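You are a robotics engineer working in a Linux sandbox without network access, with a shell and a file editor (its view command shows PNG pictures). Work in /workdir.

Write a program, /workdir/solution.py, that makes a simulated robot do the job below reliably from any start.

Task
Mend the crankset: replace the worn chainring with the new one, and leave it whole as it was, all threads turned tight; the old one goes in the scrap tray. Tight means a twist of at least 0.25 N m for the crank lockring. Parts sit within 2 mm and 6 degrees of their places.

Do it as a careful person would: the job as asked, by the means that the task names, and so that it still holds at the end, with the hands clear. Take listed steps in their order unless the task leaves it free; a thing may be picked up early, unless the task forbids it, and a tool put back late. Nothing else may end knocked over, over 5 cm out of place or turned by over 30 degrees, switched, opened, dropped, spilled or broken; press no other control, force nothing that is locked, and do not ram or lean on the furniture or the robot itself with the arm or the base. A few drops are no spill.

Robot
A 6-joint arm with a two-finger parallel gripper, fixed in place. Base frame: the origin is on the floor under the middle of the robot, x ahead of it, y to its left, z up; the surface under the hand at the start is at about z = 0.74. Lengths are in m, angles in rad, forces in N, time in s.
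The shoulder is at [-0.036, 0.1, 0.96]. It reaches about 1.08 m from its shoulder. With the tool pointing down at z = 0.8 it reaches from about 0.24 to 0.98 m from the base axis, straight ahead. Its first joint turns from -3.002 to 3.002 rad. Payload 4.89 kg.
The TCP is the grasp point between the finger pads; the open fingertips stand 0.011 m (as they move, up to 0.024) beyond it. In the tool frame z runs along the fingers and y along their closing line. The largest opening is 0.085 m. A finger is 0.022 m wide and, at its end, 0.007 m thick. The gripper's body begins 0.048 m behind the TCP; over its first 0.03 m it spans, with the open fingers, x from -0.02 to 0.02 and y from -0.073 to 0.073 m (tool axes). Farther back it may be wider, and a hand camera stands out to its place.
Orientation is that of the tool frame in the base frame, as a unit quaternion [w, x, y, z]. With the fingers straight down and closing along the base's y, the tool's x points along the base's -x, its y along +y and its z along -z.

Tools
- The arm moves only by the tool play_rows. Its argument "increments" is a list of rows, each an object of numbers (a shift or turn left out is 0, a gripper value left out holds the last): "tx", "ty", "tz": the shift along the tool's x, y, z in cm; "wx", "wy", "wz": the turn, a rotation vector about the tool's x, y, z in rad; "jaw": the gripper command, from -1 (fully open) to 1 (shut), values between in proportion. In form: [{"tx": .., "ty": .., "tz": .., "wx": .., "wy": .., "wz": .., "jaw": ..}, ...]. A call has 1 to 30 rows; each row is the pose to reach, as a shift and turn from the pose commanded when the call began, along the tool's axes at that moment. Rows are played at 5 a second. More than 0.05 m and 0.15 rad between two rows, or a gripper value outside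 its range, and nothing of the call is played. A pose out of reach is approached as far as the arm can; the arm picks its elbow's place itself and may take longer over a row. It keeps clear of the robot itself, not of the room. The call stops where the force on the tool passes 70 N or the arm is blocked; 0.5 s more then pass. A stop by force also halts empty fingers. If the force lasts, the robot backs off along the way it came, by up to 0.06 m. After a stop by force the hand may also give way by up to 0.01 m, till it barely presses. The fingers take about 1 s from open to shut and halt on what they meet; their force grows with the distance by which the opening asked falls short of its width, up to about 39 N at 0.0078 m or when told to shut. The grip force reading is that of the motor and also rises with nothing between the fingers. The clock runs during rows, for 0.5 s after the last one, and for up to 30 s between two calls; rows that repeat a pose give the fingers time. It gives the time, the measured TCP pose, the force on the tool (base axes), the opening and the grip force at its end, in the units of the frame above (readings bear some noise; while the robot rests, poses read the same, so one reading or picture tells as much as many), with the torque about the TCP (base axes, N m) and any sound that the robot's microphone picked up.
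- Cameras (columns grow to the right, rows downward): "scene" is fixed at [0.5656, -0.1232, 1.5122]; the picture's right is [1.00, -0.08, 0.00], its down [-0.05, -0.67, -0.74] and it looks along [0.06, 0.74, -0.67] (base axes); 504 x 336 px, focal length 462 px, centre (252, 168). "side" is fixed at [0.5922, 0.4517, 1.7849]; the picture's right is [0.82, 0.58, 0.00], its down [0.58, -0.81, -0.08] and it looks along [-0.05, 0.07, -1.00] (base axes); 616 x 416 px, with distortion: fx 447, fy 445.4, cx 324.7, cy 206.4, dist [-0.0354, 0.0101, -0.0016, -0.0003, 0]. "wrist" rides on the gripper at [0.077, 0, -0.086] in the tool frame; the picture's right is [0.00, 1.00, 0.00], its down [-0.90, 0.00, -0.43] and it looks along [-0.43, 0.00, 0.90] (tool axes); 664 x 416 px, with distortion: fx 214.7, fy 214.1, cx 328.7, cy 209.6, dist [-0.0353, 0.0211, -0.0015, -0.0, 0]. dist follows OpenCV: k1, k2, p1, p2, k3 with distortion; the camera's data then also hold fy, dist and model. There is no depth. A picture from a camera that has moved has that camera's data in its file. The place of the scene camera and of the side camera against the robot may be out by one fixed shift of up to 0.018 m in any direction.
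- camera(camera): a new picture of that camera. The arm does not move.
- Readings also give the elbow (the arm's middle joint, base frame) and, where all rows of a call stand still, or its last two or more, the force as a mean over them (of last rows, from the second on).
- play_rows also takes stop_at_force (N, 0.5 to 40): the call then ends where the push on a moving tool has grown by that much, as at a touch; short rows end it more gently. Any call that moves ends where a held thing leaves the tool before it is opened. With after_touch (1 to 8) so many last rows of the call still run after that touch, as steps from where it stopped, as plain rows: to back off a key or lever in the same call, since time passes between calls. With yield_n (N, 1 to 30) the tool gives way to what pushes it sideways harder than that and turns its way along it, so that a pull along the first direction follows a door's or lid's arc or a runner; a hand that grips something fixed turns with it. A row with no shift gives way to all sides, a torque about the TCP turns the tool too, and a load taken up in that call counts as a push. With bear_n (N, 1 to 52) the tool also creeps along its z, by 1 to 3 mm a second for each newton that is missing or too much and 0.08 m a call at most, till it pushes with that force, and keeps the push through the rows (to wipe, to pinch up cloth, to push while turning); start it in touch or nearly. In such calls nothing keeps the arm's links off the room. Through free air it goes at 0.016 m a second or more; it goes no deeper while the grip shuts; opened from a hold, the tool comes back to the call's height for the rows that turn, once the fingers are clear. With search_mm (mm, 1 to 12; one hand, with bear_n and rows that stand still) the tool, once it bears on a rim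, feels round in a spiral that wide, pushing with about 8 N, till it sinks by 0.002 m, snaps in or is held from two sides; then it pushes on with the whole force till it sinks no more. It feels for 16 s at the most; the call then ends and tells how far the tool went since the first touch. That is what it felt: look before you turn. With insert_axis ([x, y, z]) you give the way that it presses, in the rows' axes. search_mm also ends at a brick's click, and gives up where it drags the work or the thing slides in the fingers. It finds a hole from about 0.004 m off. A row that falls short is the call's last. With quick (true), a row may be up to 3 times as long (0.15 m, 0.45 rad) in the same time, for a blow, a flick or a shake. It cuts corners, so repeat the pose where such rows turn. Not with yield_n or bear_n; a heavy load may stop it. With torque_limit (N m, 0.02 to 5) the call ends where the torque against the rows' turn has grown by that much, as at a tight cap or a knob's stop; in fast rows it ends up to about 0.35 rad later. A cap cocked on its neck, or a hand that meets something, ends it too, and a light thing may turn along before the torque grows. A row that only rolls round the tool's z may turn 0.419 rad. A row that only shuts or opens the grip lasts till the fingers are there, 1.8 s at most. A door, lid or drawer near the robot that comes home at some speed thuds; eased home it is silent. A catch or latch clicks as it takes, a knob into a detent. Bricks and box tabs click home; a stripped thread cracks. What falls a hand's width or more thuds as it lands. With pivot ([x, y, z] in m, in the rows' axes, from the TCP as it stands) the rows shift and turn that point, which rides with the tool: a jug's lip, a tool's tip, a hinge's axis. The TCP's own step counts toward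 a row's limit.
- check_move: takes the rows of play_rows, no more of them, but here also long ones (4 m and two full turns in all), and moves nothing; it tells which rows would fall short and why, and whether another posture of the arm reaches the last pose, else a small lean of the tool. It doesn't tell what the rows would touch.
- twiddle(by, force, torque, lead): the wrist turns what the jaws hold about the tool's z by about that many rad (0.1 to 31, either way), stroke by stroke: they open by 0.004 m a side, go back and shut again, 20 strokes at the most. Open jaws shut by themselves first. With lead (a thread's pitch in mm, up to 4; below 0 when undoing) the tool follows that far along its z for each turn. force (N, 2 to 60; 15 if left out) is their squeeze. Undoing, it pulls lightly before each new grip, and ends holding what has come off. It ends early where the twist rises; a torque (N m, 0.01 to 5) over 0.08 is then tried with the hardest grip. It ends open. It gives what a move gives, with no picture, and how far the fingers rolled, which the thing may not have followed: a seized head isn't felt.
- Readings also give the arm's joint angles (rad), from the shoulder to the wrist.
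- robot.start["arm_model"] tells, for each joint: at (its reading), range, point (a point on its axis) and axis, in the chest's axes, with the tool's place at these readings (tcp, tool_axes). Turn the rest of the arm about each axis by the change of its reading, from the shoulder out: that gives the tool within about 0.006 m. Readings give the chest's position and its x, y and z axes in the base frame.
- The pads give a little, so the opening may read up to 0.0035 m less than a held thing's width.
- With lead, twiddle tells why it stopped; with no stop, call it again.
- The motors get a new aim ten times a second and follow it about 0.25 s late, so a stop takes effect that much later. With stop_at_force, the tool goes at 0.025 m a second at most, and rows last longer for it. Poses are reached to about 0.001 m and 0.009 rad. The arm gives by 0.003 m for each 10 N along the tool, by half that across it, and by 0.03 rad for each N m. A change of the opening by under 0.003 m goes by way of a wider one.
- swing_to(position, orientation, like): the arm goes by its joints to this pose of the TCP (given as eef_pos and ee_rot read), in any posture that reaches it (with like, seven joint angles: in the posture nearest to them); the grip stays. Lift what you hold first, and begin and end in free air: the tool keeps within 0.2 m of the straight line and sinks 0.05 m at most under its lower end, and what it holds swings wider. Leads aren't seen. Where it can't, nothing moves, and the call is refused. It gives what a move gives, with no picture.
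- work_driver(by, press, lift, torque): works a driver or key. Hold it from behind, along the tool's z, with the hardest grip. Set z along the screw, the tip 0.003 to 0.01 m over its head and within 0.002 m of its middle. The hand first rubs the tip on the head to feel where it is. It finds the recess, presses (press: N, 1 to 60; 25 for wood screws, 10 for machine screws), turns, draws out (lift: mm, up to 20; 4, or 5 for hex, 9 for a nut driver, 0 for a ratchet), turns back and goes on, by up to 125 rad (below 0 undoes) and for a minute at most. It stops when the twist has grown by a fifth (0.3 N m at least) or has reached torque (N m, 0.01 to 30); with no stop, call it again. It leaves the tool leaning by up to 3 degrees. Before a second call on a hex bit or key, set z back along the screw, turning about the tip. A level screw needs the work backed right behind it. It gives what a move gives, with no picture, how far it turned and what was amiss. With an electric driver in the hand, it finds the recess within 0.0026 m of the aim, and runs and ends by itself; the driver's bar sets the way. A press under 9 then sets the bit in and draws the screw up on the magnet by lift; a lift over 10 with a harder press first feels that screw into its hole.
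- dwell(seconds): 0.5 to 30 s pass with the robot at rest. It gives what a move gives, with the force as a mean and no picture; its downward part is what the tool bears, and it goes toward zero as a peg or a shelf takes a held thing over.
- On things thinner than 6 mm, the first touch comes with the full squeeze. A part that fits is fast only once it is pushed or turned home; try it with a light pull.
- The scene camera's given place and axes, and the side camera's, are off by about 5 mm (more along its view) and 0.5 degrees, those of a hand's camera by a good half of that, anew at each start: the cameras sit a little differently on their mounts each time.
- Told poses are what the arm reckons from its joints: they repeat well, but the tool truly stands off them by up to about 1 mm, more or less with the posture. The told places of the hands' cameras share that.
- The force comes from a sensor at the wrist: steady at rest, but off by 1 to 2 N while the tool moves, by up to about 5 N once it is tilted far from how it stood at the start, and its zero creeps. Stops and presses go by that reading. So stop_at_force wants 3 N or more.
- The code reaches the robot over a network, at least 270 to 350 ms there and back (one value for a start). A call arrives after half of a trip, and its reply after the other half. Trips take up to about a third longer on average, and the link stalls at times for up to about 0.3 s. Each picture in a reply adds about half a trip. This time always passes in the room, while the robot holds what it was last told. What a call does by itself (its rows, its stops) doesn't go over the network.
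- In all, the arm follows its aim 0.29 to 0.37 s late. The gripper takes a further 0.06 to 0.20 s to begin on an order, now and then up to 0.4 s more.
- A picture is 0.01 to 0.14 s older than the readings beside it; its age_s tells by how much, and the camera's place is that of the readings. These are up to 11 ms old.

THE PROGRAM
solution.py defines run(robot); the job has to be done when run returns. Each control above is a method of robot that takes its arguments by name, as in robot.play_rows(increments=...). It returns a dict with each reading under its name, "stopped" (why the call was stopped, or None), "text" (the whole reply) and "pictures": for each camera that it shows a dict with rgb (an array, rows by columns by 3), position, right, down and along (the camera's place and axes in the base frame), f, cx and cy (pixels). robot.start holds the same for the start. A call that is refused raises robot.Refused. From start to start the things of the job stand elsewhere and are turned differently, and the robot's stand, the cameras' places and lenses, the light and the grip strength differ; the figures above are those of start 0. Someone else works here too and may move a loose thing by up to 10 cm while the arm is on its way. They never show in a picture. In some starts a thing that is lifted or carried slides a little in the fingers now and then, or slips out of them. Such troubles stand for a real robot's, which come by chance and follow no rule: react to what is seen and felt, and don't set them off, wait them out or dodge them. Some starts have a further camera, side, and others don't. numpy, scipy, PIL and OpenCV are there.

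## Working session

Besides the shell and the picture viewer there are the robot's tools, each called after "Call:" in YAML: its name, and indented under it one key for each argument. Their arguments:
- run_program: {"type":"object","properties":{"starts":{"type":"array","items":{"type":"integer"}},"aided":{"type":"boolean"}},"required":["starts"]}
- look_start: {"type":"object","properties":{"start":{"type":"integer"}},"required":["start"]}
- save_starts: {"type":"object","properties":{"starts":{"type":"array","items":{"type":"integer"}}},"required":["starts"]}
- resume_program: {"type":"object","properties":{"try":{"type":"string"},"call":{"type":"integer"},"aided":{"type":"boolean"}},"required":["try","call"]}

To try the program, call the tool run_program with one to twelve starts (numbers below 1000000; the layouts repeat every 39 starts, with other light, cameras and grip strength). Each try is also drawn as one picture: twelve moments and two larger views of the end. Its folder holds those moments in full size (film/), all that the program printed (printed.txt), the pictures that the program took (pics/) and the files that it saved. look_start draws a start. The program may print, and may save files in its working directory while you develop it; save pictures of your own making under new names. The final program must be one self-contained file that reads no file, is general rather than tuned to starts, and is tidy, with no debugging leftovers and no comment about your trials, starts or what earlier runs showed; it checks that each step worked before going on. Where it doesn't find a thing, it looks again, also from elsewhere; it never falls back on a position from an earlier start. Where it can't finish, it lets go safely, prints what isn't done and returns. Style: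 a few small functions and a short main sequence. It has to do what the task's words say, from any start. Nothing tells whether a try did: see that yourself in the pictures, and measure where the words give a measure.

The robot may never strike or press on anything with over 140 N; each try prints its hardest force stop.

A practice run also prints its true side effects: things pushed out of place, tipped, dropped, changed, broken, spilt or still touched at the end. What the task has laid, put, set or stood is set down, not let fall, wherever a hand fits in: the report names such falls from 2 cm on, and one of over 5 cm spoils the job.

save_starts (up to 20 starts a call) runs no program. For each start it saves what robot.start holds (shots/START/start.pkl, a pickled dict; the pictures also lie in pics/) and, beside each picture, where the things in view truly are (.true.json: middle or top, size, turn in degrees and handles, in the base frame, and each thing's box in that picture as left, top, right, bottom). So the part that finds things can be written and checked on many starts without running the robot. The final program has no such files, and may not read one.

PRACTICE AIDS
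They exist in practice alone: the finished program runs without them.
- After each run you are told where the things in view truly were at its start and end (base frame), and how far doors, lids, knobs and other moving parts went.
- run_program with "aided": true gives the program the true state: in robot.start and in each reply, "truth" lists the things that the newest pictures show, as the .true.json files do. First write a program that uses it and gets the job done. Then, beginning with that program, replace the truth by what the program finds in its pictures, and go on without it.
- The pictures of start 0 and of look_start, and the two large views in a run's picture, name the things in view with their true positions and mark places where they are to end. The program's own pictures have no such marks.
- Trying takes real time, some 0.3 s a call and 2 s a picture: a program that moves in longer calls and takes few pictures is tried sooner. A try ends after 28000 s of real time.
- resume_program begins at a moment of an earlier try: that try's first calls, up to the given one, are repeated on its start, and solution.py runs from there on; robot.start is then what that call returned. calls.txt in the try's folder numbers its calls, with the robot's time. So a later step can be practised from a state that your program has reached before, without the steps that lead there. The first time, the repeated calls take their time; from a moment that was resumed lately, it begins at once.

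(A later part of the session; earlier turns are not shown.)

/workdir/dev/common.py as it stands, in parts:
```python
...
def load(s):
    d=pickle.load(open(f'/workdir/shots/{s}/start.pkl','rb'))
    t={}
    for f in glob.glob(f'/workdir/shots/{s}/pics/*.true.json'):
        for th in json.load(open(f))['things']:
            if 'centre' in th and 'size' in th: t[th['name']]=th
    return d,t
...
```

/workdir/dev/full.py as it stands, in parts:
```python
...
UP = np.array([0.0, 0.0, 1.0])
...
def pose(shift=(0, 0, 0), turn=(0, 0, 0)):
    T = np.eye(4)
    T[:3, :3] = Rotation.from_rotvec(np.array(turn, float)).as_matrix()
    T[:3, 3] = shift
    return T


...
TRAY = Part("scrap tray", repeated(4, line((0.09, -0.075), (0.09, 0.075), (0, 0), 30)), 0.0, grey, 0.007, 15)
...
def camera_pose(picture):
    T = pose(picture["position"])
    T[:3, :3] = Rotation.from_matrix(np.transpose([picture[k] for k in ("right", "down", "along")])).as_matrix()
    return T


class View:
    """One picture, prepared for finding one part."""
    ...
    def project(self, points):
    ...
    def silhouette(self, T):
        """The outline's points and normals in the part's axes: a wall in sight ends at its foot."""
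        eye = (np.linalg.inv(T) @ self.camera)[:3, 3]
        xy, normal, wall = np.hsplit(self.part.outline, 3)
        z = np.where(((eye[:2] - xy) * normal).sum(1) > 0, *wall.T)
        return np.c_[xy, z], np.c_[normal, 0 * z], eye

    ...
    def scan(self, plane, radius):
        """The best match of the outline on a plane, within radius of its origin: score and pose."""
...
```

View /workdir/runs/014_start50/film.png

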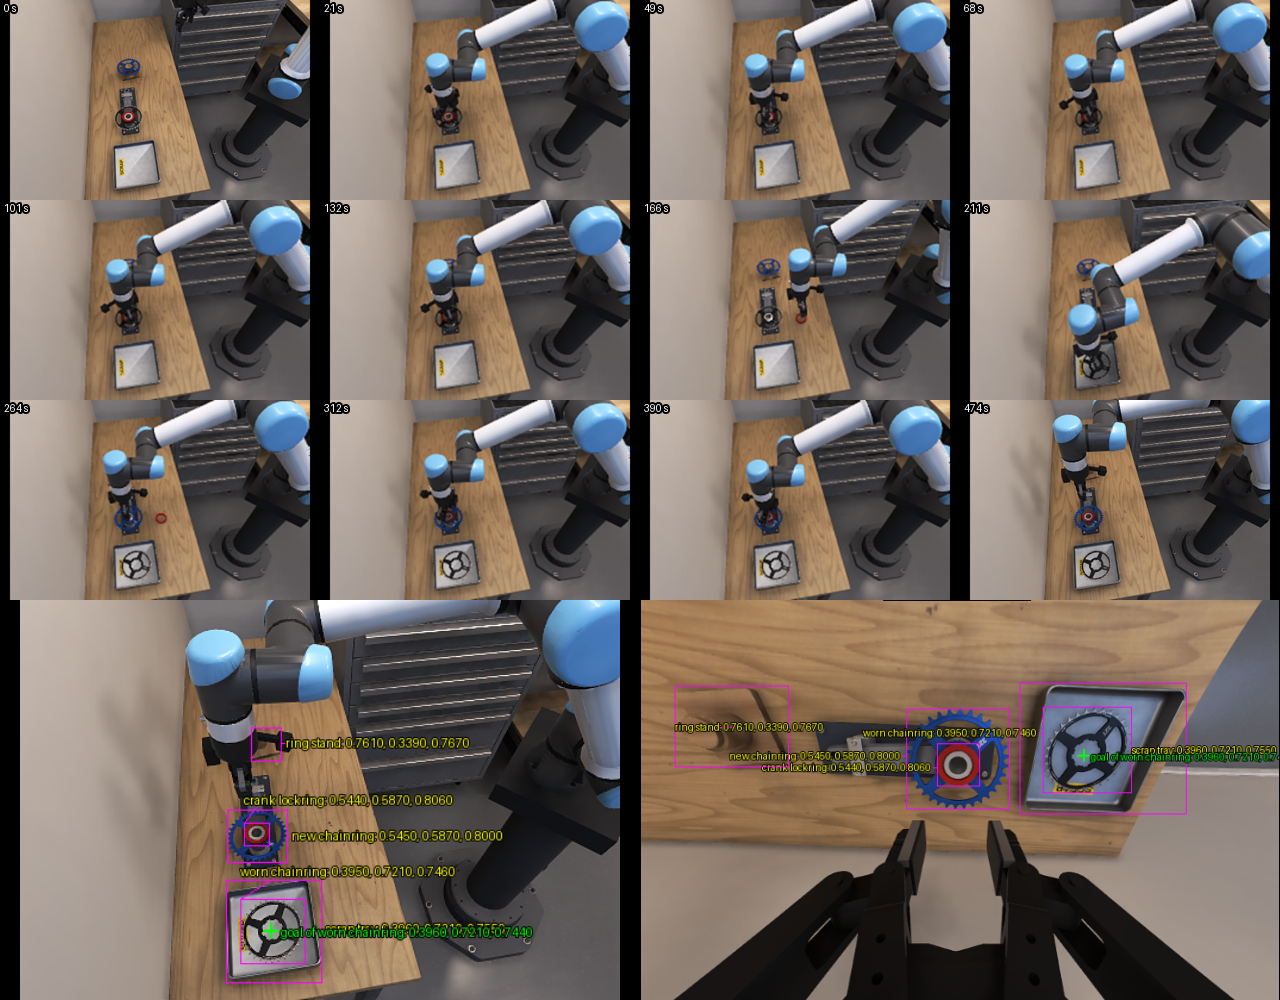

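Call:
run_program:
  starts: [52,53,54,55,56,57,58,59,60,61,62,63]
  aided: true

```text
start 52: the program ran to its end; ended at 477 s after 295 calls; force stops 0; side effects: none; picture: runs/015_start52/film.png
truly, at the start (base frame, m): new chainring middle [0.666, 0.451, 0.789], turned -22.0 degrees; crank lockring middle [0.474, 0.728, 0.806], turned -45.0 degrees; worn chainring middle [0.474, 0.728, 0.8], turned -45.0 degrees; scrap tray top [0.325, 0.863, 0.744], turned -45.0 degrees
truly, at the end (base frame, m): new chainring middle [0.474, 0.728, 0.8], turned -45.0 degrees; crank lockring middle [0.474, 0.728, 0.806], turned -56.0 degrees; worn chainring middle [0.325, 0.864, 0.746], turned -111.0 degrees; scrap tray top [0.325, 0.863, 0.744], turned -45.0 degrees; scrap tray middle [0.325, 0.863, 0.755], turned -45.0 degrees; ring stand middle [0.666, 0.451, 0.767], turned -22.0 degrees
#171 Setback: the crank lockring is no longer there.
The lockring is tightened to 0.45 N m.
The crankset is mended.

start 53: the program ran to its end; ended at 460 s after 294 calls; force stops 0; side effects: none; picture: runs/015_start53/film.png
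truly, at the start (base frame, m): new chainring middle [0.694, 0.272, 0.789], turned -10.0 degrees; crank lockring middle [0.544, 0.587, 0.806], turned -45.0 degrees; worn chainring middle [0.544, 0.587, 0.8], turned -45.0 degrees; scrap tray top [0.396, 0.721, 0.744], turned -45.0 degrees
truly, at the end (base frame, m): new chainring middle [0.545, 0.587, 0.8], turned -45.0 degrees; crank lockring middle [0.544, 0.587, 0.806], turned -54.0 degrees; worn chainring middle [0.396, 0.721, 0.746], turned -28.0 degrees; scrap tray top [0.396, 0.721, 0.744], turned -45.0 degrees; scrap tray middle [0.396, 0.721, 0.755], turned -45.0 degrees; ring stand middle [0.694, 0.272, 0.767], turned -10.0 degrees
#171 Setback: the crank lockring is no longer there.
The lockring is tightened to 0.45 N m.
The crankset is mended.

start 54: the program ran to its end; ended at 493 s after 303 calls; force stops 0; side effects: none; picture: runs/015_start54/film.png
truly, at the start (base frame, m): new chainring middle [0.577, 0.327, 0.789], turned -27.0 degrees; crank lockring middle [0.474, 0.587, 0.806], turned -45.0 degrees; worn chainring middle [0.474, 0.587, 0.8], turned -45.0 degrees; scrap tray top [0.325, 0.721, 0.744], turned -45.0 degrees
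truly, at the end (base frame, m): new chainring middle [0.474, 0.587, 0.8], turned -45.0 degrees; crank lockring middle [0.474, 0.587, 0.806], turned -43.0 degrees; worn chainring middle [0.324, 0.72, 0.746], turned -18.0 degrees; scrap tray top [0.325, 0.721, 0.744], turned -45.0 degrees; scrap tray middle [0.325, 0.721, 0.755], turned -45.0 degrees; ring stand middle [0.577, 0.327, 0.767], turned -27.0 degrees
#196 Setback: the crank lockring is no longer there.
The lockring is tightened to 0.45 N m.
The crankset is mended.

start 55: the program ran to its end; ended at 443 s after 270 calls; force stops 0; side effects: none; picture: runs/015_start55/film.png
truly, at the start (base frame, m): new chainring middle [0.82, 0.415, 0.789], turned -58.0 degrees; crank lockring middle [0.615, 0.658, 0.806], turned -45.0 degrees; worn chainring middle [0.615, 0.658, 0.8], turned -45.0 degrees; scrap tray top [0.467, 0.792, 0.744], turned -45.0 degrees
truly, at the end (base frame, m): new chainring middle [0.615, 0.658, 0.8], turned -45.0 degrees; crank lockring middle [0.615, 0.658, 0.806], turned -53.0 degrees; worn chainring middle [0.467, 0.792, 0.746], turned -30.0 degrees; scrap tray top [0.467, 0.792, 0.744], turned -45.0 degrees; scrap tray middle [0.467, 0.792, 0.755], turned -45.0 degrees; ring stand middle [0.82, 0.415, 0.767], turned -58.0 degrees
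The lockring is tightened to 0.45 N m.
The crankset is mended.

start 56: the program ran to its end; ended at 482 s after 290 calls; force stops 0; side effects: none; picture: runs/015_start56/film.png
truly, at the start (base frame, m): new chainring middle [0.702, 0.5, 0.789], turned -8.0 degrees; crank lockring middle [0.474, 0.728, 0.806], turned -45.0 degrees; worn chainring middle [0.474, 0.728, 0.8], turned -45.0 degrees; scrap tray top [0.325, 0.863, 0.744], turned -45.0 degrees
truly, at the end (base frame, m): new chainring middle [0.474, 0.728, 0.8], turned -45.0 degrees; crank lockring middle [0.474, 0.728, 0.806], turned -52.0 degrees; worn chainring middle [0.325, 0.863, 0.746], turned -20.0 degrees; scrap tray top [0.325, 0.863, 0.744], turned -45.0 degrees; scrap tray middle [0.325, 0.863, 0.755], turned -45.0 degrees; ring stand middle [0.702, 0.5, 0.767], turned -8.0 degrees
#171 Setback: the crank lockring is no longer there.
The lockring is tightened to 0.47 N m.
The crankset is mended.

start 57: the program ran to its end; ended at 456 s after 279 calls; force stops 0; side effects: none; picture: runs/015_start57/film.png
truly, at the start (base frame, m): new chainring middle [0.848, 0.41, 0.789], turned -68.0 degrees; crank lockring middle [0.58, 0.552, 0.806], turned -45.0 degrees; worn chainring middle [0.58, 0.552, 0.8], turned -45.0 degrees; scrap tray top [0.431, 0.686, 0.744], turned -45.0 degrees
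truly, at the end (base frame, m): new chainring middle [0.58, 0.551, 0.8], turned -45.0 degrees; crank lockring middle [0.58, 0.552, 0.806], turned -55.0 degrees; worn chainring middle [0.431, 0.686, 0.746], turned -32.0 degrees; scrap tray top [0.431, 0.686, 0.744], turned -45.0 degrees; scrap tray middle [0.431, 0.686, 0.755], turned -45.0 degrees; ring stand middle [0.848, 0.41, 0.767], turned -68.0 degrees
The lockring is tightened to 0.49 N m.
The crankset is mended.

start 58: the program ran to its end; ended at 458 s after 288 calls; force stops 0; side effects: none; picture: runs/015_start58/film.png
truly, at the start (base frame, m): new chainring middle [0.712, 0.405, 0.789], turned -31.0 degrees; crank lockring middle [0.438, 0.622, 0.806], turned -45.0 degrees; worn chainring middle [0.438, 0.622, 0.8], turned -45.0 degrees; scrap tray top [0.29, 0.757, 0.744], turned -45.0 degrees; scrap tray middle [0.29, 0.757, 0.755], turned -45.0 degrees
truly, at the end (base frame, m): new chainring middle [0.439, 0.623, 0.8], turned -45.0 degrees; crank lockring middle [0.438, 0.622, 0.806], turned -54.0 degrees; worn chainring middle [0.29, 0.756, 0.746], turned -21.0 degrees; scrap tray top [0.29, 0.757, 0.744], turned -45.0 degrees; scrap tray middle [0.29, 0.757, 0.755], turned -45.0 degrees; ring stand middle [0.712, 0.405, 0.767], turned -31.0 degrees
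#174 Setback: the crank lockring is no longer there.
The lockring is tightened to 0.49 N m.
The crankset is mended.

start 59: the program ran to its end; ended at 445 s after 260 calls; force stops 0; side effects: none; picture: runs/015_start59/film.png
truly, at the start (base frame, m): new chainring middle [0.591, 0.448, 0.789], turned -20.0 degrees; crank lockring middle [0.509, 0.693, 0.806], turned -45.0 degrees; worn chainring middle [0.509, 0.693, 0.8], turned -45.0 degrees; scrap tray top [0.361, 0.827, 0.744], turned -45.0 degrees; ring stand middle [0.591, 0.448, 0.767], turned -20.0 degrees
truly, at the end (base frame, m): new chainring middle [0.509, 0.693, 0.8], turned -45.0 degrees; crank lockring middle [0.509, 0.693, 0.806], turned -50.0 degrees; worn chainring middle [0.361, 0.828, 0.746], turned -23.0 degrees; scrap tray top [0.361, 0.827, 0.744], turned -45.0 degrees; scrap tray middle [0.361, 0.827, 0.755], turned -45.0 degrees; ring stand middle [0.591, 0.448, 0.767], turned -20.0 degrees
The lockring is tightened to 0.46 N m.
The crankset is mended.

start 60: the program ran to its end; ended at 488 s after 294 calls; force stops 0; side effects: none; picture: runs/015_start60/film.png
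truly, at the start (base frame, m): new chainring middle [0.722, 0.317, 0.789], turned -38.0 degrees; crank lockring middle [0.544, 0.587, 0.806], turned -45.0 degrees; worn chainring middle [0.544, 0.587, 0.8], turned -45.0 degrees; scrap tray top [0.396, 0.721, 0.744], turned -45.0 degrees
truly, at the end (base frame, m): new chainring middle [0.545, 0.587, 0.8], turned -45.0 degrees; crank lockring middle [0.544, 0.587, 0.806], turned -51.0 degrees; worn chainring middle [0.396, 0.721, 0.746], turned -29.0 degrees; scrap tray top [0.396, 0.721, 0.744], turned -45.0 degrees; scrap tray middle [0.396, 0.721, 0.755], turned -45.0 degrees; ring stand middle [0.722, 0.317, 0.767], turned -38.0 degrees
#149 Setback: the hand was stopped on its way.
The lockring is tightened to 0.46 N m.
The crankset is mended.

start 61: the program ran to its end; ended at 454 s after 292 calls; force stops 1, the hardest at 77 N; side effects: none; picture: runs/015_start61/film.png
truly, at the start (base frame, m): new chainring middle [0.896, 0.46, 0.789], turned -75.0 degrees; crank lockring middle [0.615, 0.658, 0.806], turned -45.0 degrees; worn chainring middle [0.615, 0.658, 0.8], turned -45.0 degrees; scrap tray top [0.467, 0.792, 0.744], turned -45.0 degrees
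truly, at the end (base frame, m): new chainring middle [0.615, 0.658, 0.8], turned -45.0 degrees; crank lockring middle [0.615, 0.658, 0.806], turned -58.0 degrees; worn chainring middle [0.467, 0.792, 0.746], turned -120.0 degrees; scrap tray top [0.467, 0.792, 0.744], turned -45.0 degrees; scrap tray middle [0.467, 0.792, 0.755], turned -45.0 degrees; ring stand middle [0.896, 0.46, 0.767], turned -75.0 degrees
truly, parts that move: left catch turns from 0 (shut) to 70 (open) degrees: 0.1 at the start, 0.1 to 0.1 on the way, 0.1 at the end; top tool chest drawer slides from 0 (shut) to 375 (open) mm: -0 at the start, -0 to -0 on the way, -0 at the end; second tool chest drawer slides from 0 (shut) to 375 (open) mm: 0 at the start, 0 to 0 on the way, 0 at the end; third tool chest drawer slides from 0 (shut) to 375 (open) mm: 0 at the start, 0 to 0 on the way, 0 at the end; fourth tool chest drawer slides from 0 (shut) to 375 (open) mm: 0 at the start, 0 to 0 on the way, 0 at the end; tool box lid turns from 0 (shut) to 105 (open) degrees: -0 at the start, -0 to -0 on the way, -0 at the end
#35 Setback: the hand was stopped on its way.
#189 Setback: the crank lockring is no longer there.
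The lockring is tightened to 0.47 N m.
The crankset is mended.

start 62: the program ran to its end; ended at 467 s after 288 calls; force stops 0; side effects: none; picture: runs/015_start62/film.png
truly, at the start (base frame, m): new chainring middle [0.651, 0.429, 0.789], turned -51.0 degrees; crank lockring middle [0.473, 0.658, 0.806], turned -45.0 degrees; worn chainring middle [0.473, 0.658, 0.8], turned -45.0 degrees; scrap tray top [0.325, 0.792, 0.744], turned -45.0 degrees; ring stand middle [0.651, 0.429, 0.767], turned -51.0 degrees; scrap tray middle [0.325, 0.792, 0.755], turned -45.0 degrees
truly, at the end (base frame, m): new chainring middle [0.474, 0.658, 0.8], turned -45.0 degrees; crank lockring middle [0.473, 0.658, 0.806], turned -50.0 degrees; worn chainring middle [0.325, 0.792, 0.746], turned -22.0 degrees; scrap tray top [0.325, 0.792, 0.744], turned -45.0 degrees; scrap tray middle [0.325, 0.792, 0.755], turned -45.0 degrees; ring stand middle [0.652, 0.429, 0.767], turned -51.0 degrees
#149 Setback: the hand was stopped on its way.
The lockring is tightened to 0.45 N m.
The crankset is mended.

start 63: the program ran to its end; ended at 491 s after 292 calls; force stops 0; side effects: none; picture: runs/015_start63/film.png
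truly, at the start (base frame, m): new chainring middle [0.688, 0.416, 0.789], turned -17.0 degrees; crank lockring middle [0.544, 0.728, 0.806], turned -45.0 degrees; worn chainring middle [0.544, 0.728, 0.8], turned -45.0 degrees; scrap tray top [0.396, 0.863, 0.744], turned -45.0 degrees; ring stand middle [0.688, 0.416, 0.767], turned -17.0 degrees; top tool chest drawer middle [0.567, -0.213, 0.872], slid to 0.0 (shut 0.0, open 0.375); tool box middle [0.622, -0.268, 1.022], turned -135.0 degrees; second tool chest drawer middle [0.567, -0.213, 0.779], slid to 0.0 (shut 0.0, open 0.375)
truly, at the end (base frame, m): new chainring middle [0.545, 0.729, 0.8], turned -45.0 degrees; crank lockring middle [0.544, 0.728, 0.806], turned -58.0 degrees; worn chainring middle [0.396, 0.863, 0.746], turned -19.0 degrees; scrap tray top [0.396, 0.863, 0.744], turned -45.0 degrees; scrap tray middle [0.396, 0.863, 0.755], turned -45.0 degrees; ring stand middle [0.688, 0.416, 0.767], turned -17.0 degrees
truly, parts that move: top tool chest drawer slides from 0 (shut) to 375 (open) mm: 0 at the start, 0 to 0 on the way, 0 at the end; second tool chest drawer slides from 0 (shut) to 375 (open) mm: 0 at the start, 0 to 0 on the way, 0 at the end
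#150 Setback: the new chainring did not come up.
The lockring is tightened to 0.46 N m.
The crankset is mended.
```

```bash
cd /workdir && grep -v "search" runs/015_start61/log.txt | cut -c1-230 | sed -n '28,60p'; echo; grep -v "search\|shot" runs/015_start54/log.txt | cut -c1-200 | tail -62
```

```text
  30.9    #27 1 {'jaw': 0.11} -> [0.6158, 0.6579, 0.8476] F [-0.3, 0.0, -0.1] T -0.01 w 0.0381 0.1 j 2.498  
  32.2    #28 2 {'tx': -0.04, 'ty': -0.06, 'tz': 0.47} -> [0.6141, 0.6581, 0.842] F [-0.2, -0.3, 0.3] T 0.0 w 0.0381 0.0 j 2.498  
  35.2    #29 27 {'ty': 0.04, 'tz': 2.68} -> [0.6146, 0.6582, 0.8341] F [-0.4, 0.1, 0.6] T 0.01 w 0.0381 0.1 j 2.498 in row 11: the force on the tool changed by as much  
  35.2 feel_lockring () = 0.0035 
  36.6    #30 3 {'tz': -1.32} -> [0.6144, 0.6578, 0.8468] F [-0.1, 0.2, -0.2] T -0.02 w 0.0381 0.1 j 2.498  
  38.5    #31 1 {'jaw': -1.0} -> [0.6144, 0.6578, 0.8468] F [-0.3, 0.0, -0.4] T -0.01 w 0.0852 0.0 j 2.498  
  38.5 measure_crank () = None 
  38.5    #32 shot 9 side
  41.7    #34 7 {'wz': -2.5} -> [0.6146, 0.6575, 0.8471] F [0.0, 0.1, 0.2] T -0.01 w 0.0852 0.1 j -0.002  
  46.7    #35 30 {'tx': 65.08, 'ty': -78.64, 'tz': -6.53, 'wz': 1.2} -> [0.6224, 0.0104, 0.8914] F [-9.8, 4.4, 12.3] T -0.73 w 0.078 1.6 j -0.129 in row 22: the force on the tool passed its limit at 
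  46.7 SETBACK #35 the hand was stopped on its way
  48.5    #36 1 {} -> [0.6225, 0.0108, 0.8917] F [-7.4, 2.8, 7.7] T -0.49 w 0.0784 2.1 j -0.131  
  49.6    #37 1 {} -> [0.6225, 0.0108, 0.8917] F [-7.3, 3.1, 7.6] T -0.49 w 0.0784 2.2 j -0.131  
  51.6    #38 1 {'jaw': -1.0} -> [0.6224, 0.0105, 0.8917] F [-0.2, 0.2, 0.0] T -0.01 w 0.0848 0.0 j -0.129  
  51.6    #39 shot 10 side
  57.8    #41 22 {'tx': 23.87, 'ty': 70.63, 'tz': -6.16, 'wx': -0.03, 'wz': -1.11} -> [0.4331, 0.7324, 0.9441] F [0.2, -0.2, 0.1] T -0.02 w 0.0848 0.0 j -0.113  
  57.8    #42 shot 11 wrist
  59.9    #44 2 {'tx': -3.96, 'ty': -0.04, 'tz': 4.42, 'wx': 0.02} -> [0.4524, 0.7678, 0.9006] F [0.2, 0.2, 0.2] T -0.01 w 0.0848 0.0 j -0.101  
  59.9    #45 shot 12 wrist
  59.9 confirm (scrap tray, <[466.7 791.9 771.7] h44.6 t[-0.2 -0.5]>, 0.0000) = True TRUE [0.467, 0.792, 0.744] -45.0 None
  59.9 find (scrap tray) = <[466.3 791.8 771. ] h44.7 t[-0.  -0.2]> TRUE [0.467, 0.792, 0.744] -45.0 None
  63.4    #47 8 {'tx': 20.63, 'ty': -15.27, 'tz': -0.97, 'wz': 0.22} -> [0.4799, 0.5117, 0.9099] F [-0.2, 0.6, 0.1] T 0.01 w 0.0848 0.1 j -0.134  
  63.4    #48 shot 13 wrist
  63.4 free_spot () = <[512.5 548.  744.8] h0.0 t[0. 0.]> 
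  66.5    #50 7 {'tx': -20.94, 'ty': 0.1, 'tz': 5.43} -> [0.6224, 0.6654, 0.8563] F [0.1, 0.4, 0.2] T 0.01 w 0.0848 0.1 j -0.101  
  66.5    #51 shot 14 wrist
  66.5 confirm (crank lockring, <[615.1 657.3 806.5] h0.0 t[0.2 1.9]>) = True TRUE [0.615, 0.658, 0.806] -45.0 0
  66.5 find (crank lockring) = <[614.2 656.9 809.8] h0.0 t[0.2 1.6]> TRUE [0.615, 0.658, 0.806] -45.0 0
  66.5 on_thread (<[614.2 656.9 809.8] h0.0 t[0.2 1.6]>) = True 
  68.2    #52 1 {'tx': 1.08, 'tz': 0.9} -> [0.6147, 0.6574, 0.8469] F [0.3, -0.2, 0.7] T 0.0 w 0.0848 0.0 j -0.101  
  69.7    #53 1 {'jaw': -0.53} -> [0.6147, 0.6574, 0.8471] F [-0.1, 0.2, 0.5] T -0.01 w 0.0648 0.0 j -0.11  
  72.2    #54 8 {'wz': 2.91} -> [0.6154, 0.6574, 0.8469] F [0.1, -0.2, 0.4] T 0.0 w 0.0648 0.1 j 2.805  
  74.7    #55 8 {'tz': 2.31} -> [0.6156, 0.6581, 0.8238] F [0.1, 0.2, 0.3] T 0.0 w 0.0648 0.1 j 2.801  

 370.9    #247 1 {'tz': 0.1} -> [0.4734, 0.5876, 0.8262] F [-0.8, -0.7, 2.0] T 0.02 w 0.0548 8.9 j -2.808  
 381.2    #248 30 {'tz': 0.09, 'wz': 5.6} -> [0.4736, 0.5877, 0.8249] F [-0.9, -0.3, 2.3] T 0.07 w 0.0548 8.6 j 2.794  
 382.9    #249 1 {'jaw': -0.53} -> [0.4735, 0.5876, 0.8238] F [-1.5, -0.5, 0.0] T 0.04 w 0.0651 0.1 j 2.796  
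 386.7    #250 14 {'wz': -5.6} -> [0.4733, 0.5878, 0.8241] F [-0.8, -0.9, 0.1] T 0.03 w 0.0651 0.2 j -2.801  
 387.9    #251 1 {'tz': -0.18} -> [0.4735, 0.5874, 0.8262] F [0.2, -1.4, -0.9] T 0.04 w 0.0651 0.1 j -2.798  
 390.1    #252 1 {'jaw': -0.22} -> [0.4735, 0.5874, 0.8262] F [0.6, -0.4, -0.2] T 0.05 w 0.0548 8.3 j -2.798  
 391.3    #253 1 {'tz': 0.1} -> [0.4735, 0.5874, 0.8262] F [0.0, -0.5, 1.9] T 0.05 w 0.0548 8.0 j -2.798  
 398.3    #254 30 {'tz': 0.09, 'wz': 5.6} -> [0.4734, 0.5876, 0.8247] F [-1.2, 0.1, -0.4] T 0.07 w 0.0548 8.4 j 2.801  
 399.9    #255 1 {'jaw': -0.53} -> [0.4734, 0.5876, 0.8247] F [-1.3, 0.2, -0.5] T 0.02 w 0.0651 0.0 j 2.801  
 403.9    #256 15 {'wz': -5.6} -> [0.4732, 0.5884, 0.8241] F [-0.3, -0.7, 0.1] T 0.04 w 0.0651 0.0 j -2.8  
 405.1    #257 1 {'ty': -0.02, 'tz': -0.18} -> [0.4731, 0.5882, 0.8264] F [-0.4, -0.4, 0.0] T 0.03 w 0.0651 0.1 j -2.798  
 407.4    #258 1 {'jaw': -0.22} -> [0.4733, 0.5877, 0.8265] F [1.5, -3.0, 2.1] T 0.04 w 0.0548 8.3 j -2.798  
 408.6    #259 1 {'tz': 0.1} -> [0.4733, 0.5877, 0.8265] F [1.2, -2.7, 1.9] T 0.04 w 0.0548 8.3 j -2.796  
 416.8    #260 30 {'tz': 0.09, 'wz': 5.6} -> [0.4734, 0.5878, 0.8244] F [2.8, -1.7, 0.5] T 0.04 w 0.0544 7.8 j 2.805  
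 418.4    #261 1 {'jaw': -0.53} -> [0.4728, 0.588, 0.8243] F [-0.2, 0.0, -0.2] T 0.03 w 0.0651 0.1 j 2.803  
 422.4    #262 15 {'wz': -5.6} -> [0.4729, 0.5883, 0.8243] F [-0.8, -0.4, -0.8] T 0.03 w 0.0651 0.1 j -2.801  
 423.6    #263 1 {'ty': 0.02, 'tz': -0.17} -> [0.4729, 0.5885, 0.8253] F [-0.7, -0.6, -0.2] T 0.01 w 0.0651 0.1 j -2.801  
 425.9    #264 1 {'jaw': -0.22} -> [0.4735, 0.5877, 0.8255] F [-0.5, -0.2, -0.1] T 0.0 w 0.0548 8.1 j -2.801  
 427.0    #265 1 {'tz': 0.1} -> [0.4735, 0.5877, 0.8255] F [-1.0, -0.1, 2.2] T 0.0 w 0.0548 8.5 j -2.801  
 433.8    #266 30 {'tz': 0.09, 'wz': 5.6} -> [0.4735, 0.5876, 0.8239] F [-0.2, -0.5, -0.3] T -0.18 w 0.0548 8.7 j 0.124 in row 17: the torque grew by the amount asked; the  
 435.1    #267 1 {'jaw': -0.53} -> [0.4735, 0.5876, 0.824] F [-0.6, -0.8, -0.3] T 0.02 w 0.0651 0.1 j 0.11  
 437.1    #268 5 {'tz': -2.38} -> [0.4734, 0.5875, 0.8478] F [-0.9, -0.1, -1.6] T 0.02 w 0.0651 0.2 j 0.11  
 438.7    #269 1 {'jaw': -1.0} -> [0.4734, 0.5875, 0.8479] F [-1.3, -0.4, -1.0] T 0.01 w 0.0851 0.0 j 0.11  
 440.5    #270 1 {'jaw': 0.11} -> [0.4734, 0.5875, 0.8479] F [-1.0, 0.1, -1.2] T 0.01 w 0.0385 0.0 j 0.11  
 441.8    #271 1 {'ty': 0.03, 'tz': 0.13} -> [0.4734, 0.5876, 0.8469] F [-0.3, -0.2, 0.2] T 0.03 w 0.0385 0.0 j 0.11  
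 445.6    #272 28 {'tz': 2.72} -> [0.4736, 0.5876, 0.8347] F [-0.8, -0.6, 0.1] T 0.04 w 0.0385 0.0 j 0.11 in row 15: the force on the tool changed by as much  
 445.6 feel_lockring () = 0.0002 
 445.6 run_down () = None 
 447.2    #273 3 {'tz': -1.3} -> [0.4737, 0.5879, 0.8474] F [-0.2, -0.1, -0.5] T 0.01 w 0.0385 0.1 j 0.11  
 448.4    #274 1 {'tx': 0.02, 'ty': 0.02} -> [0.4738, 0.5878, 0.8473] F [-1.0, 0.3, -0.5] T 0.04 w 0.0385 0.1 j 0.113  
 450.2    #275 1 {'jaw': -0.53} -> [0.4737, 0.5879, 0.8474] F [-0.8, -0.4, -0.9] T 0.05 w 0.0655 0.1 j 0.122  
 451.7    #276 2 {'wz': -0.62} -> [0.4737, 0.5879, 0.8473] F [-1.9, -0.9, -0.3] T 0.02 w 0.0655 0.1 j -0.508  
 454.4    #277 8 {'ty': 0.02, 'tz': 2.31} -> [0.4734, 0.5877, 0.8242] F [-0.2, -1.2, 0.3] T 0.07 w 0.0651 0.1 j -0.506  
 456.0    #278 1 {} -> [0.4737, 0.5878, 0.8246] F [-0.7, 0.2, 0.5] T 0.06 w 0.0548 30.1 j -0.51  
 457.2    #279 1 {} -> [0.4737, 0.5877, 0.8246] F [-0.7, -0.1, 0.5] T 0.24 w 0.0548 30.0 j -0.497  
 458.4    #280 1 {} -> [0.4737, 0.5877, 0.8246] F [1.4, -1.0, 0.2] T 0.18 w 0.0548 29.9 j -0.485  
 459.9    #281 1 {} -> [0.4736, 0.5877, 0.8246] F [1.0, -1.2, -0.2] T 0.21 w 0.0548 29.5 j -0.469  
 461.1    #282 1 {} -> [0.4737, 0.5877, 0.8246] F [-2.1, 0.1, 1.5] T 0.31 w 0.0548 30.4 j -0.457  
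 462.3    #283 1 {} -> [0.4737, 0.5877, 0.8246] F [-2.5, -0.5, 1.2] T 0.32 w 0.0548 29.8 j -0.442  
 463.6    #284 1 {} -> [0.4736, 0.5877, 0.8246] F [0.2, -0.5, 0.4] T 0.28 w 0.0548 29.7 j -0.429  
 464.8    #285 1 {} -> [0.4736, 0.5877, 0.8246] F [-2.3, -0.6, 1.2] T 0.36 w 0.0548 29.2 j -0.407  
 465.9    #286 1 {} -> [0.4737, 0.5877, 0.8246] F [-0.9, -0.9, -0.3] T 0.31 w 0.0548 29.6 j -0.396  
 467.1    #287 1 {} -> [0.4737, 0.5877, 0.8245] F [-0.9, -0.7, 0.7] T 0.37 w 0.0548 29.7 j -0.382  
 468.4    #288 1 {} -> [0.4737, 0.5877, 0.8245] F [-1.0, -0.7, -0.1] T 0.38 w 0.0548 29.6 j -0.368  
 469.5    #289 1 {} -> [0.4737, 0.5877, 0.8245] F [0.4, -0.8, -0.1] T 0.41 w 0.0548 29.9 j -0.354  
 470.7    #290 1 {} -> [0.4737, 0.5877, 0.8244] F [-0.5, -0.6, -0.3] T 0.38 w 0.0548 29.6 j -0.337  
 471.9    #291 1 {} -> [0.4737, 0.5877, 0.8244] F [-0.8, -0.4, -0.3] T 0.42 w 0.0548 29.4 j -0.325  
 473.1    #292 1 {} -> [0.4737, 0.5877, 0.8244] F [-1.1, -1.1, -0.5] T 0.43 w 0.0548 29.7 j -0.307  
 474.3    #293 1 {} -> [0.4737, 0.5877, 0.8244] F [-0.3, -0.8, 0.2] T 0.45 w 0.0548 29.4 j -0.295  
 476.4    #294 1 {'jaw': -0.53} -> [0.4732, 0.5881, 0.8244] F [-1.2, -0.5, 0.1] T 0.03 w 0.0655 0.1 j -0.279  
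 478.4    #295 5 {'tz': -2.34} -> [0.4728, 0.5881, 0.848] F [-1.5, -0.3, -1.1] T 0.01 w 0.0655 0.0 j -0.279  
 480.1    #296 1 {'jaw': -1.0} -> [0.4728, 0.5881, 0.8479] F [-0.9, -0.2, -0.5] T 0.02 w 0.0851 0.0 j -0.279  
 480.1 twist_tight () = None 
 481.3    #297 1 {} -> [0.4728, 0.5881, 0.8479] F [-1.1, -0.2, -1.1] T 0.01 w 0.0851 0.0 j -0.279  
 482.6    #298 1 {'jaw': -1.0} -> [0.4728, 0.5881, 0.8479] F [-1.3, -0.2, -0.9] T 0.02 w 0.0851 0.1 j -0.279  
 484.4    #299 1 {'jaw': 0.11} -> [0.4728, 0.5881, 0.8479] F [-1.2, -0.2, -0.9] T 0.02 w 0.0377 0.1 j -0.279  
 485.7    #300 1 {'ty': -0.04, 'tz': 0.13} -> [0.473, 0.5882, 0.8469] F [-0.6, 0.1, -0.7] T 0.02 w 0.0377 0.1 j -0.279  
 489.7    #301 28 {'ty': -0.02, 'tz': 2.71} -> [0.4737, 0.5877, 0.8345] F [-0.2, -0.3, 1.3] T 0.03 w 0.0377 0.0 j -0.279 in row 15: the force on the tool changed by as much  
 489.7 feel_lockring () = -0.0001 
 491.3    #302 3 {'tz': -1.32} -> [0.4737, 0.5878, 0.8474] F [-0.4, -0.3, -1.1] T 0.02 w 0.0377 0.1 j -0.279  
 493.1    #303 4 {'ty': 0.02, 'tz': -13.69} -> [0.4731, 0.5879, 0.9846] F [-0.2, -0.2, -0.9] T 0.0 w 0.0377 0.0 j -0.279  
 493.1 seat <[473.4 587.8 800.7] h-45.1 t[0. 0.]> cpu 8
```

View /workdir/runs/015_start61/film.png

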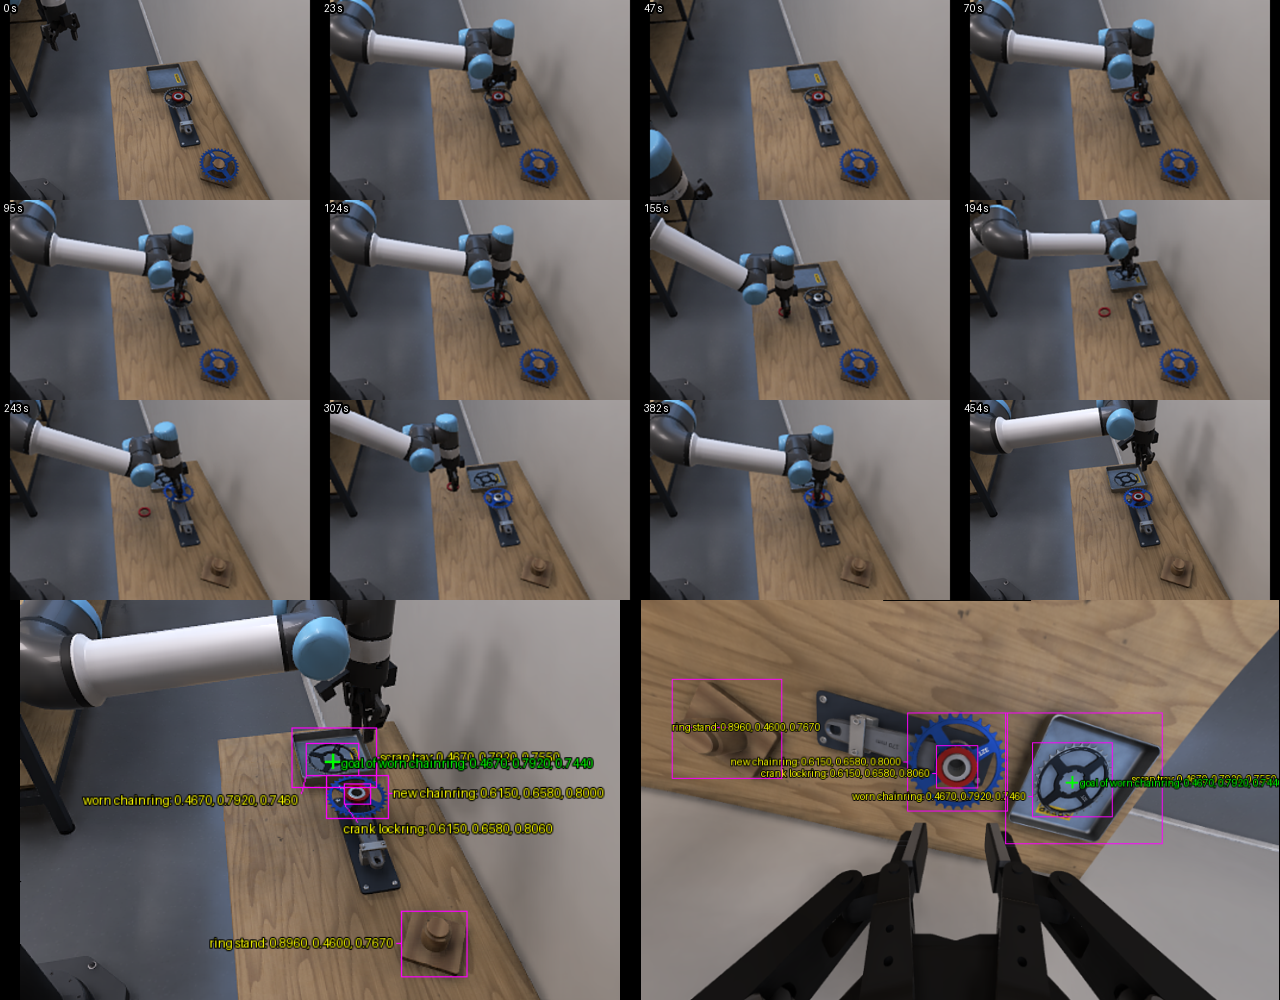

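```bash
cd /workdir/dev && cat common.py && cat t13.py && cat > t14.py <<'E'
import pickle, numpy as np, cv2
from full import *
S=pickle.load(open('../runs/015_start61/shots.pkl','rb'))
ims=[]
for i in (9,10):
    p=S[i]['pic']; v=View(p,camera_pose(p),TRAY)
    sc,T=v.scan(pose(UP*0.77),1.1); print(sc,T[:3,3])
    im=np.array(p['rgb']).copy()
    for u in v.project(v.silhouette(T)[0]@T[:3,:3].T+T[:3,3]): cv2.circle(im,tuple(int(x) for x in u),1,(255,0,255),-1)
    ims.append(im)
cv2.imwrite('/tmp/a.png',np.hstack(ims)[...,::-1])
E
python3 t14.py
```

```text
import pickle, json, glob, numpy as np, cv2
def load(s):
    d=pickle.load(open(f'/workdir/shots/{s}/start.pkl','rb'))
    t={}
    for f in glob.glob(f'/workdir/shots/{s}/pics/*.true.json'):
        for th in json.load(open(f))['things']:
            if 'centre' in th and 'size' in th: t[th['name']]=th
    return d,t
def project(pic, pts):
    d = np.asarray(pts, float) - pic['position']
    z = d @ pic['along']; x = d @ pic['right'] / z; y = d @ pic['down'] / z
    k1, k2, p1, p2, k3 = pic.get('dist', np.zeros(5))
    r2 = x * x + y * y; g = 1 + r2 * (k1 + r2 * (k2 + r2 * k3))
    u = x * g + 2 * p1 * x * y + p2 * (r2 + 2 * x * x); v = y * g + p1 * (r2 + 2 * y * y) + 2 * p2 * x * y
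    return np.stack([pic['f'] * u + pic['cx'], pic.get('fy', pic['f']) * v + pic['cy']], -1)
def top(pic, c, half=0.08, res=0.0002, off=0.0):
    g = np.arange(-half, half + res / 2, res)
    X, Y = np.meshgrid(c[0] + g, c[1] - g)
    uv = (project(pic, np.stack([X, Y, X * 0 + c[2]], -1)) - off).astype(np.float32)
    return cv2.remap(pic['rgb'], uv[..., 0], uv[..., 1], cv2.INTER_CUBIC)
def pk(f):
    r=pickle.load(open(f,'rb')); return list(r['pictures'].values())[0]
def grid(ims,n,f):
    ims=list(ims); ims+= [ims[0]*0]*(-len(ims)%n)
    cv2.imwrite(f,np.vstack([np.hstack(ims[i:i+n]) for i in range(0,len(ims),n)])[...,::-1])
def ticks(im,res,step=0.01):
    im=im.copy(); c=im.shape[0]//2
    for k in range(-20,21):
        p=int(round(c+k*step/res)); cv2.line(im,(p,c-4),(p,c+4),(0,255,0),1); cv2.line(im,(c-4,p),(c+4,p),(0,255,0),1)
    return im
def draw(v,T,z=3,box=None):
    pts,n,_=v.silhouette(T); uv=v.project(pts@T[:3,:3].T+T[:3,3]); e=v.edges(T,2)
    im=cv2.resize((255*(v.picture['rgb']/255)**.7).astype(np.uint8),None,fx=z,fy=z,interpolation=cv2.INTER_CUBIC)
    for p in uv: cv2.circle(im,tuple(int(round(x)) for x in (p+.5)*z-.5),1,(255,0,255),-1)
    for p in e[1]: cv2.circle(im,tuple(int(round(x)) for x in (p+.5)*z-.5),1,(0,255,0),-1)
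    if box:
        c=np.clip((v.project(T[:3,3])*z).astype(int),box,[im.shape[1]-box,im.shape[0]-box]); im=im[c[1]-box:c[1]+box,c[0]-box:c[0]+box]
    return im
np.set_printoptions(precision=2,suppress=True,linewidth=200)
def tru(r,name): return [t for t in r['truth'] if name in t['name']][0]
from vis import *; from common import *
H={LOCKRING:.7445+np.arange(0,.075,.032),NEW:.742+np.arange(0,.075,.032),WORN:.742+np.arange(0,.075,.032),TRAY:[.77]}
R={}
for s in range(40):
    d,t=load(s)
    c=[v for k,v in t.items() if 'worn' in k or 'lockring' in k][0]['centre']
    tr={LOCKRING:c,WORN:c,TRAY:np.add(c,[-.149,.134,0]),NEW:t.get('new chainring',{}).get('centre',[0,0,0])}
    for cam in ('side','scene'):
        p=d['pictures'].get(cam)
        if p is None: continue
        for P in H:
            v=View(p,camera_pose(p),P); a,T=best(v.scan(pose(UP*z),1.1) for z in H[P])
            e=np.linalg.norm(T[:2,3]-tr[P][:2]); R.setdefault((P.name,cam,e<.12),[]).append((a,e))
for k in sorted(R): r=np.array(R[k]); print(k,len(r),np.sort(r[:,0])[[0,min(2,len(r)-1),len(r)//2,-1]],r[:,1].max())
0.24031326174736023 [ 0.8316 -0.7308  0.77  ]
0.26860374212265015 [0.4746 0.798  0.77  ]
```

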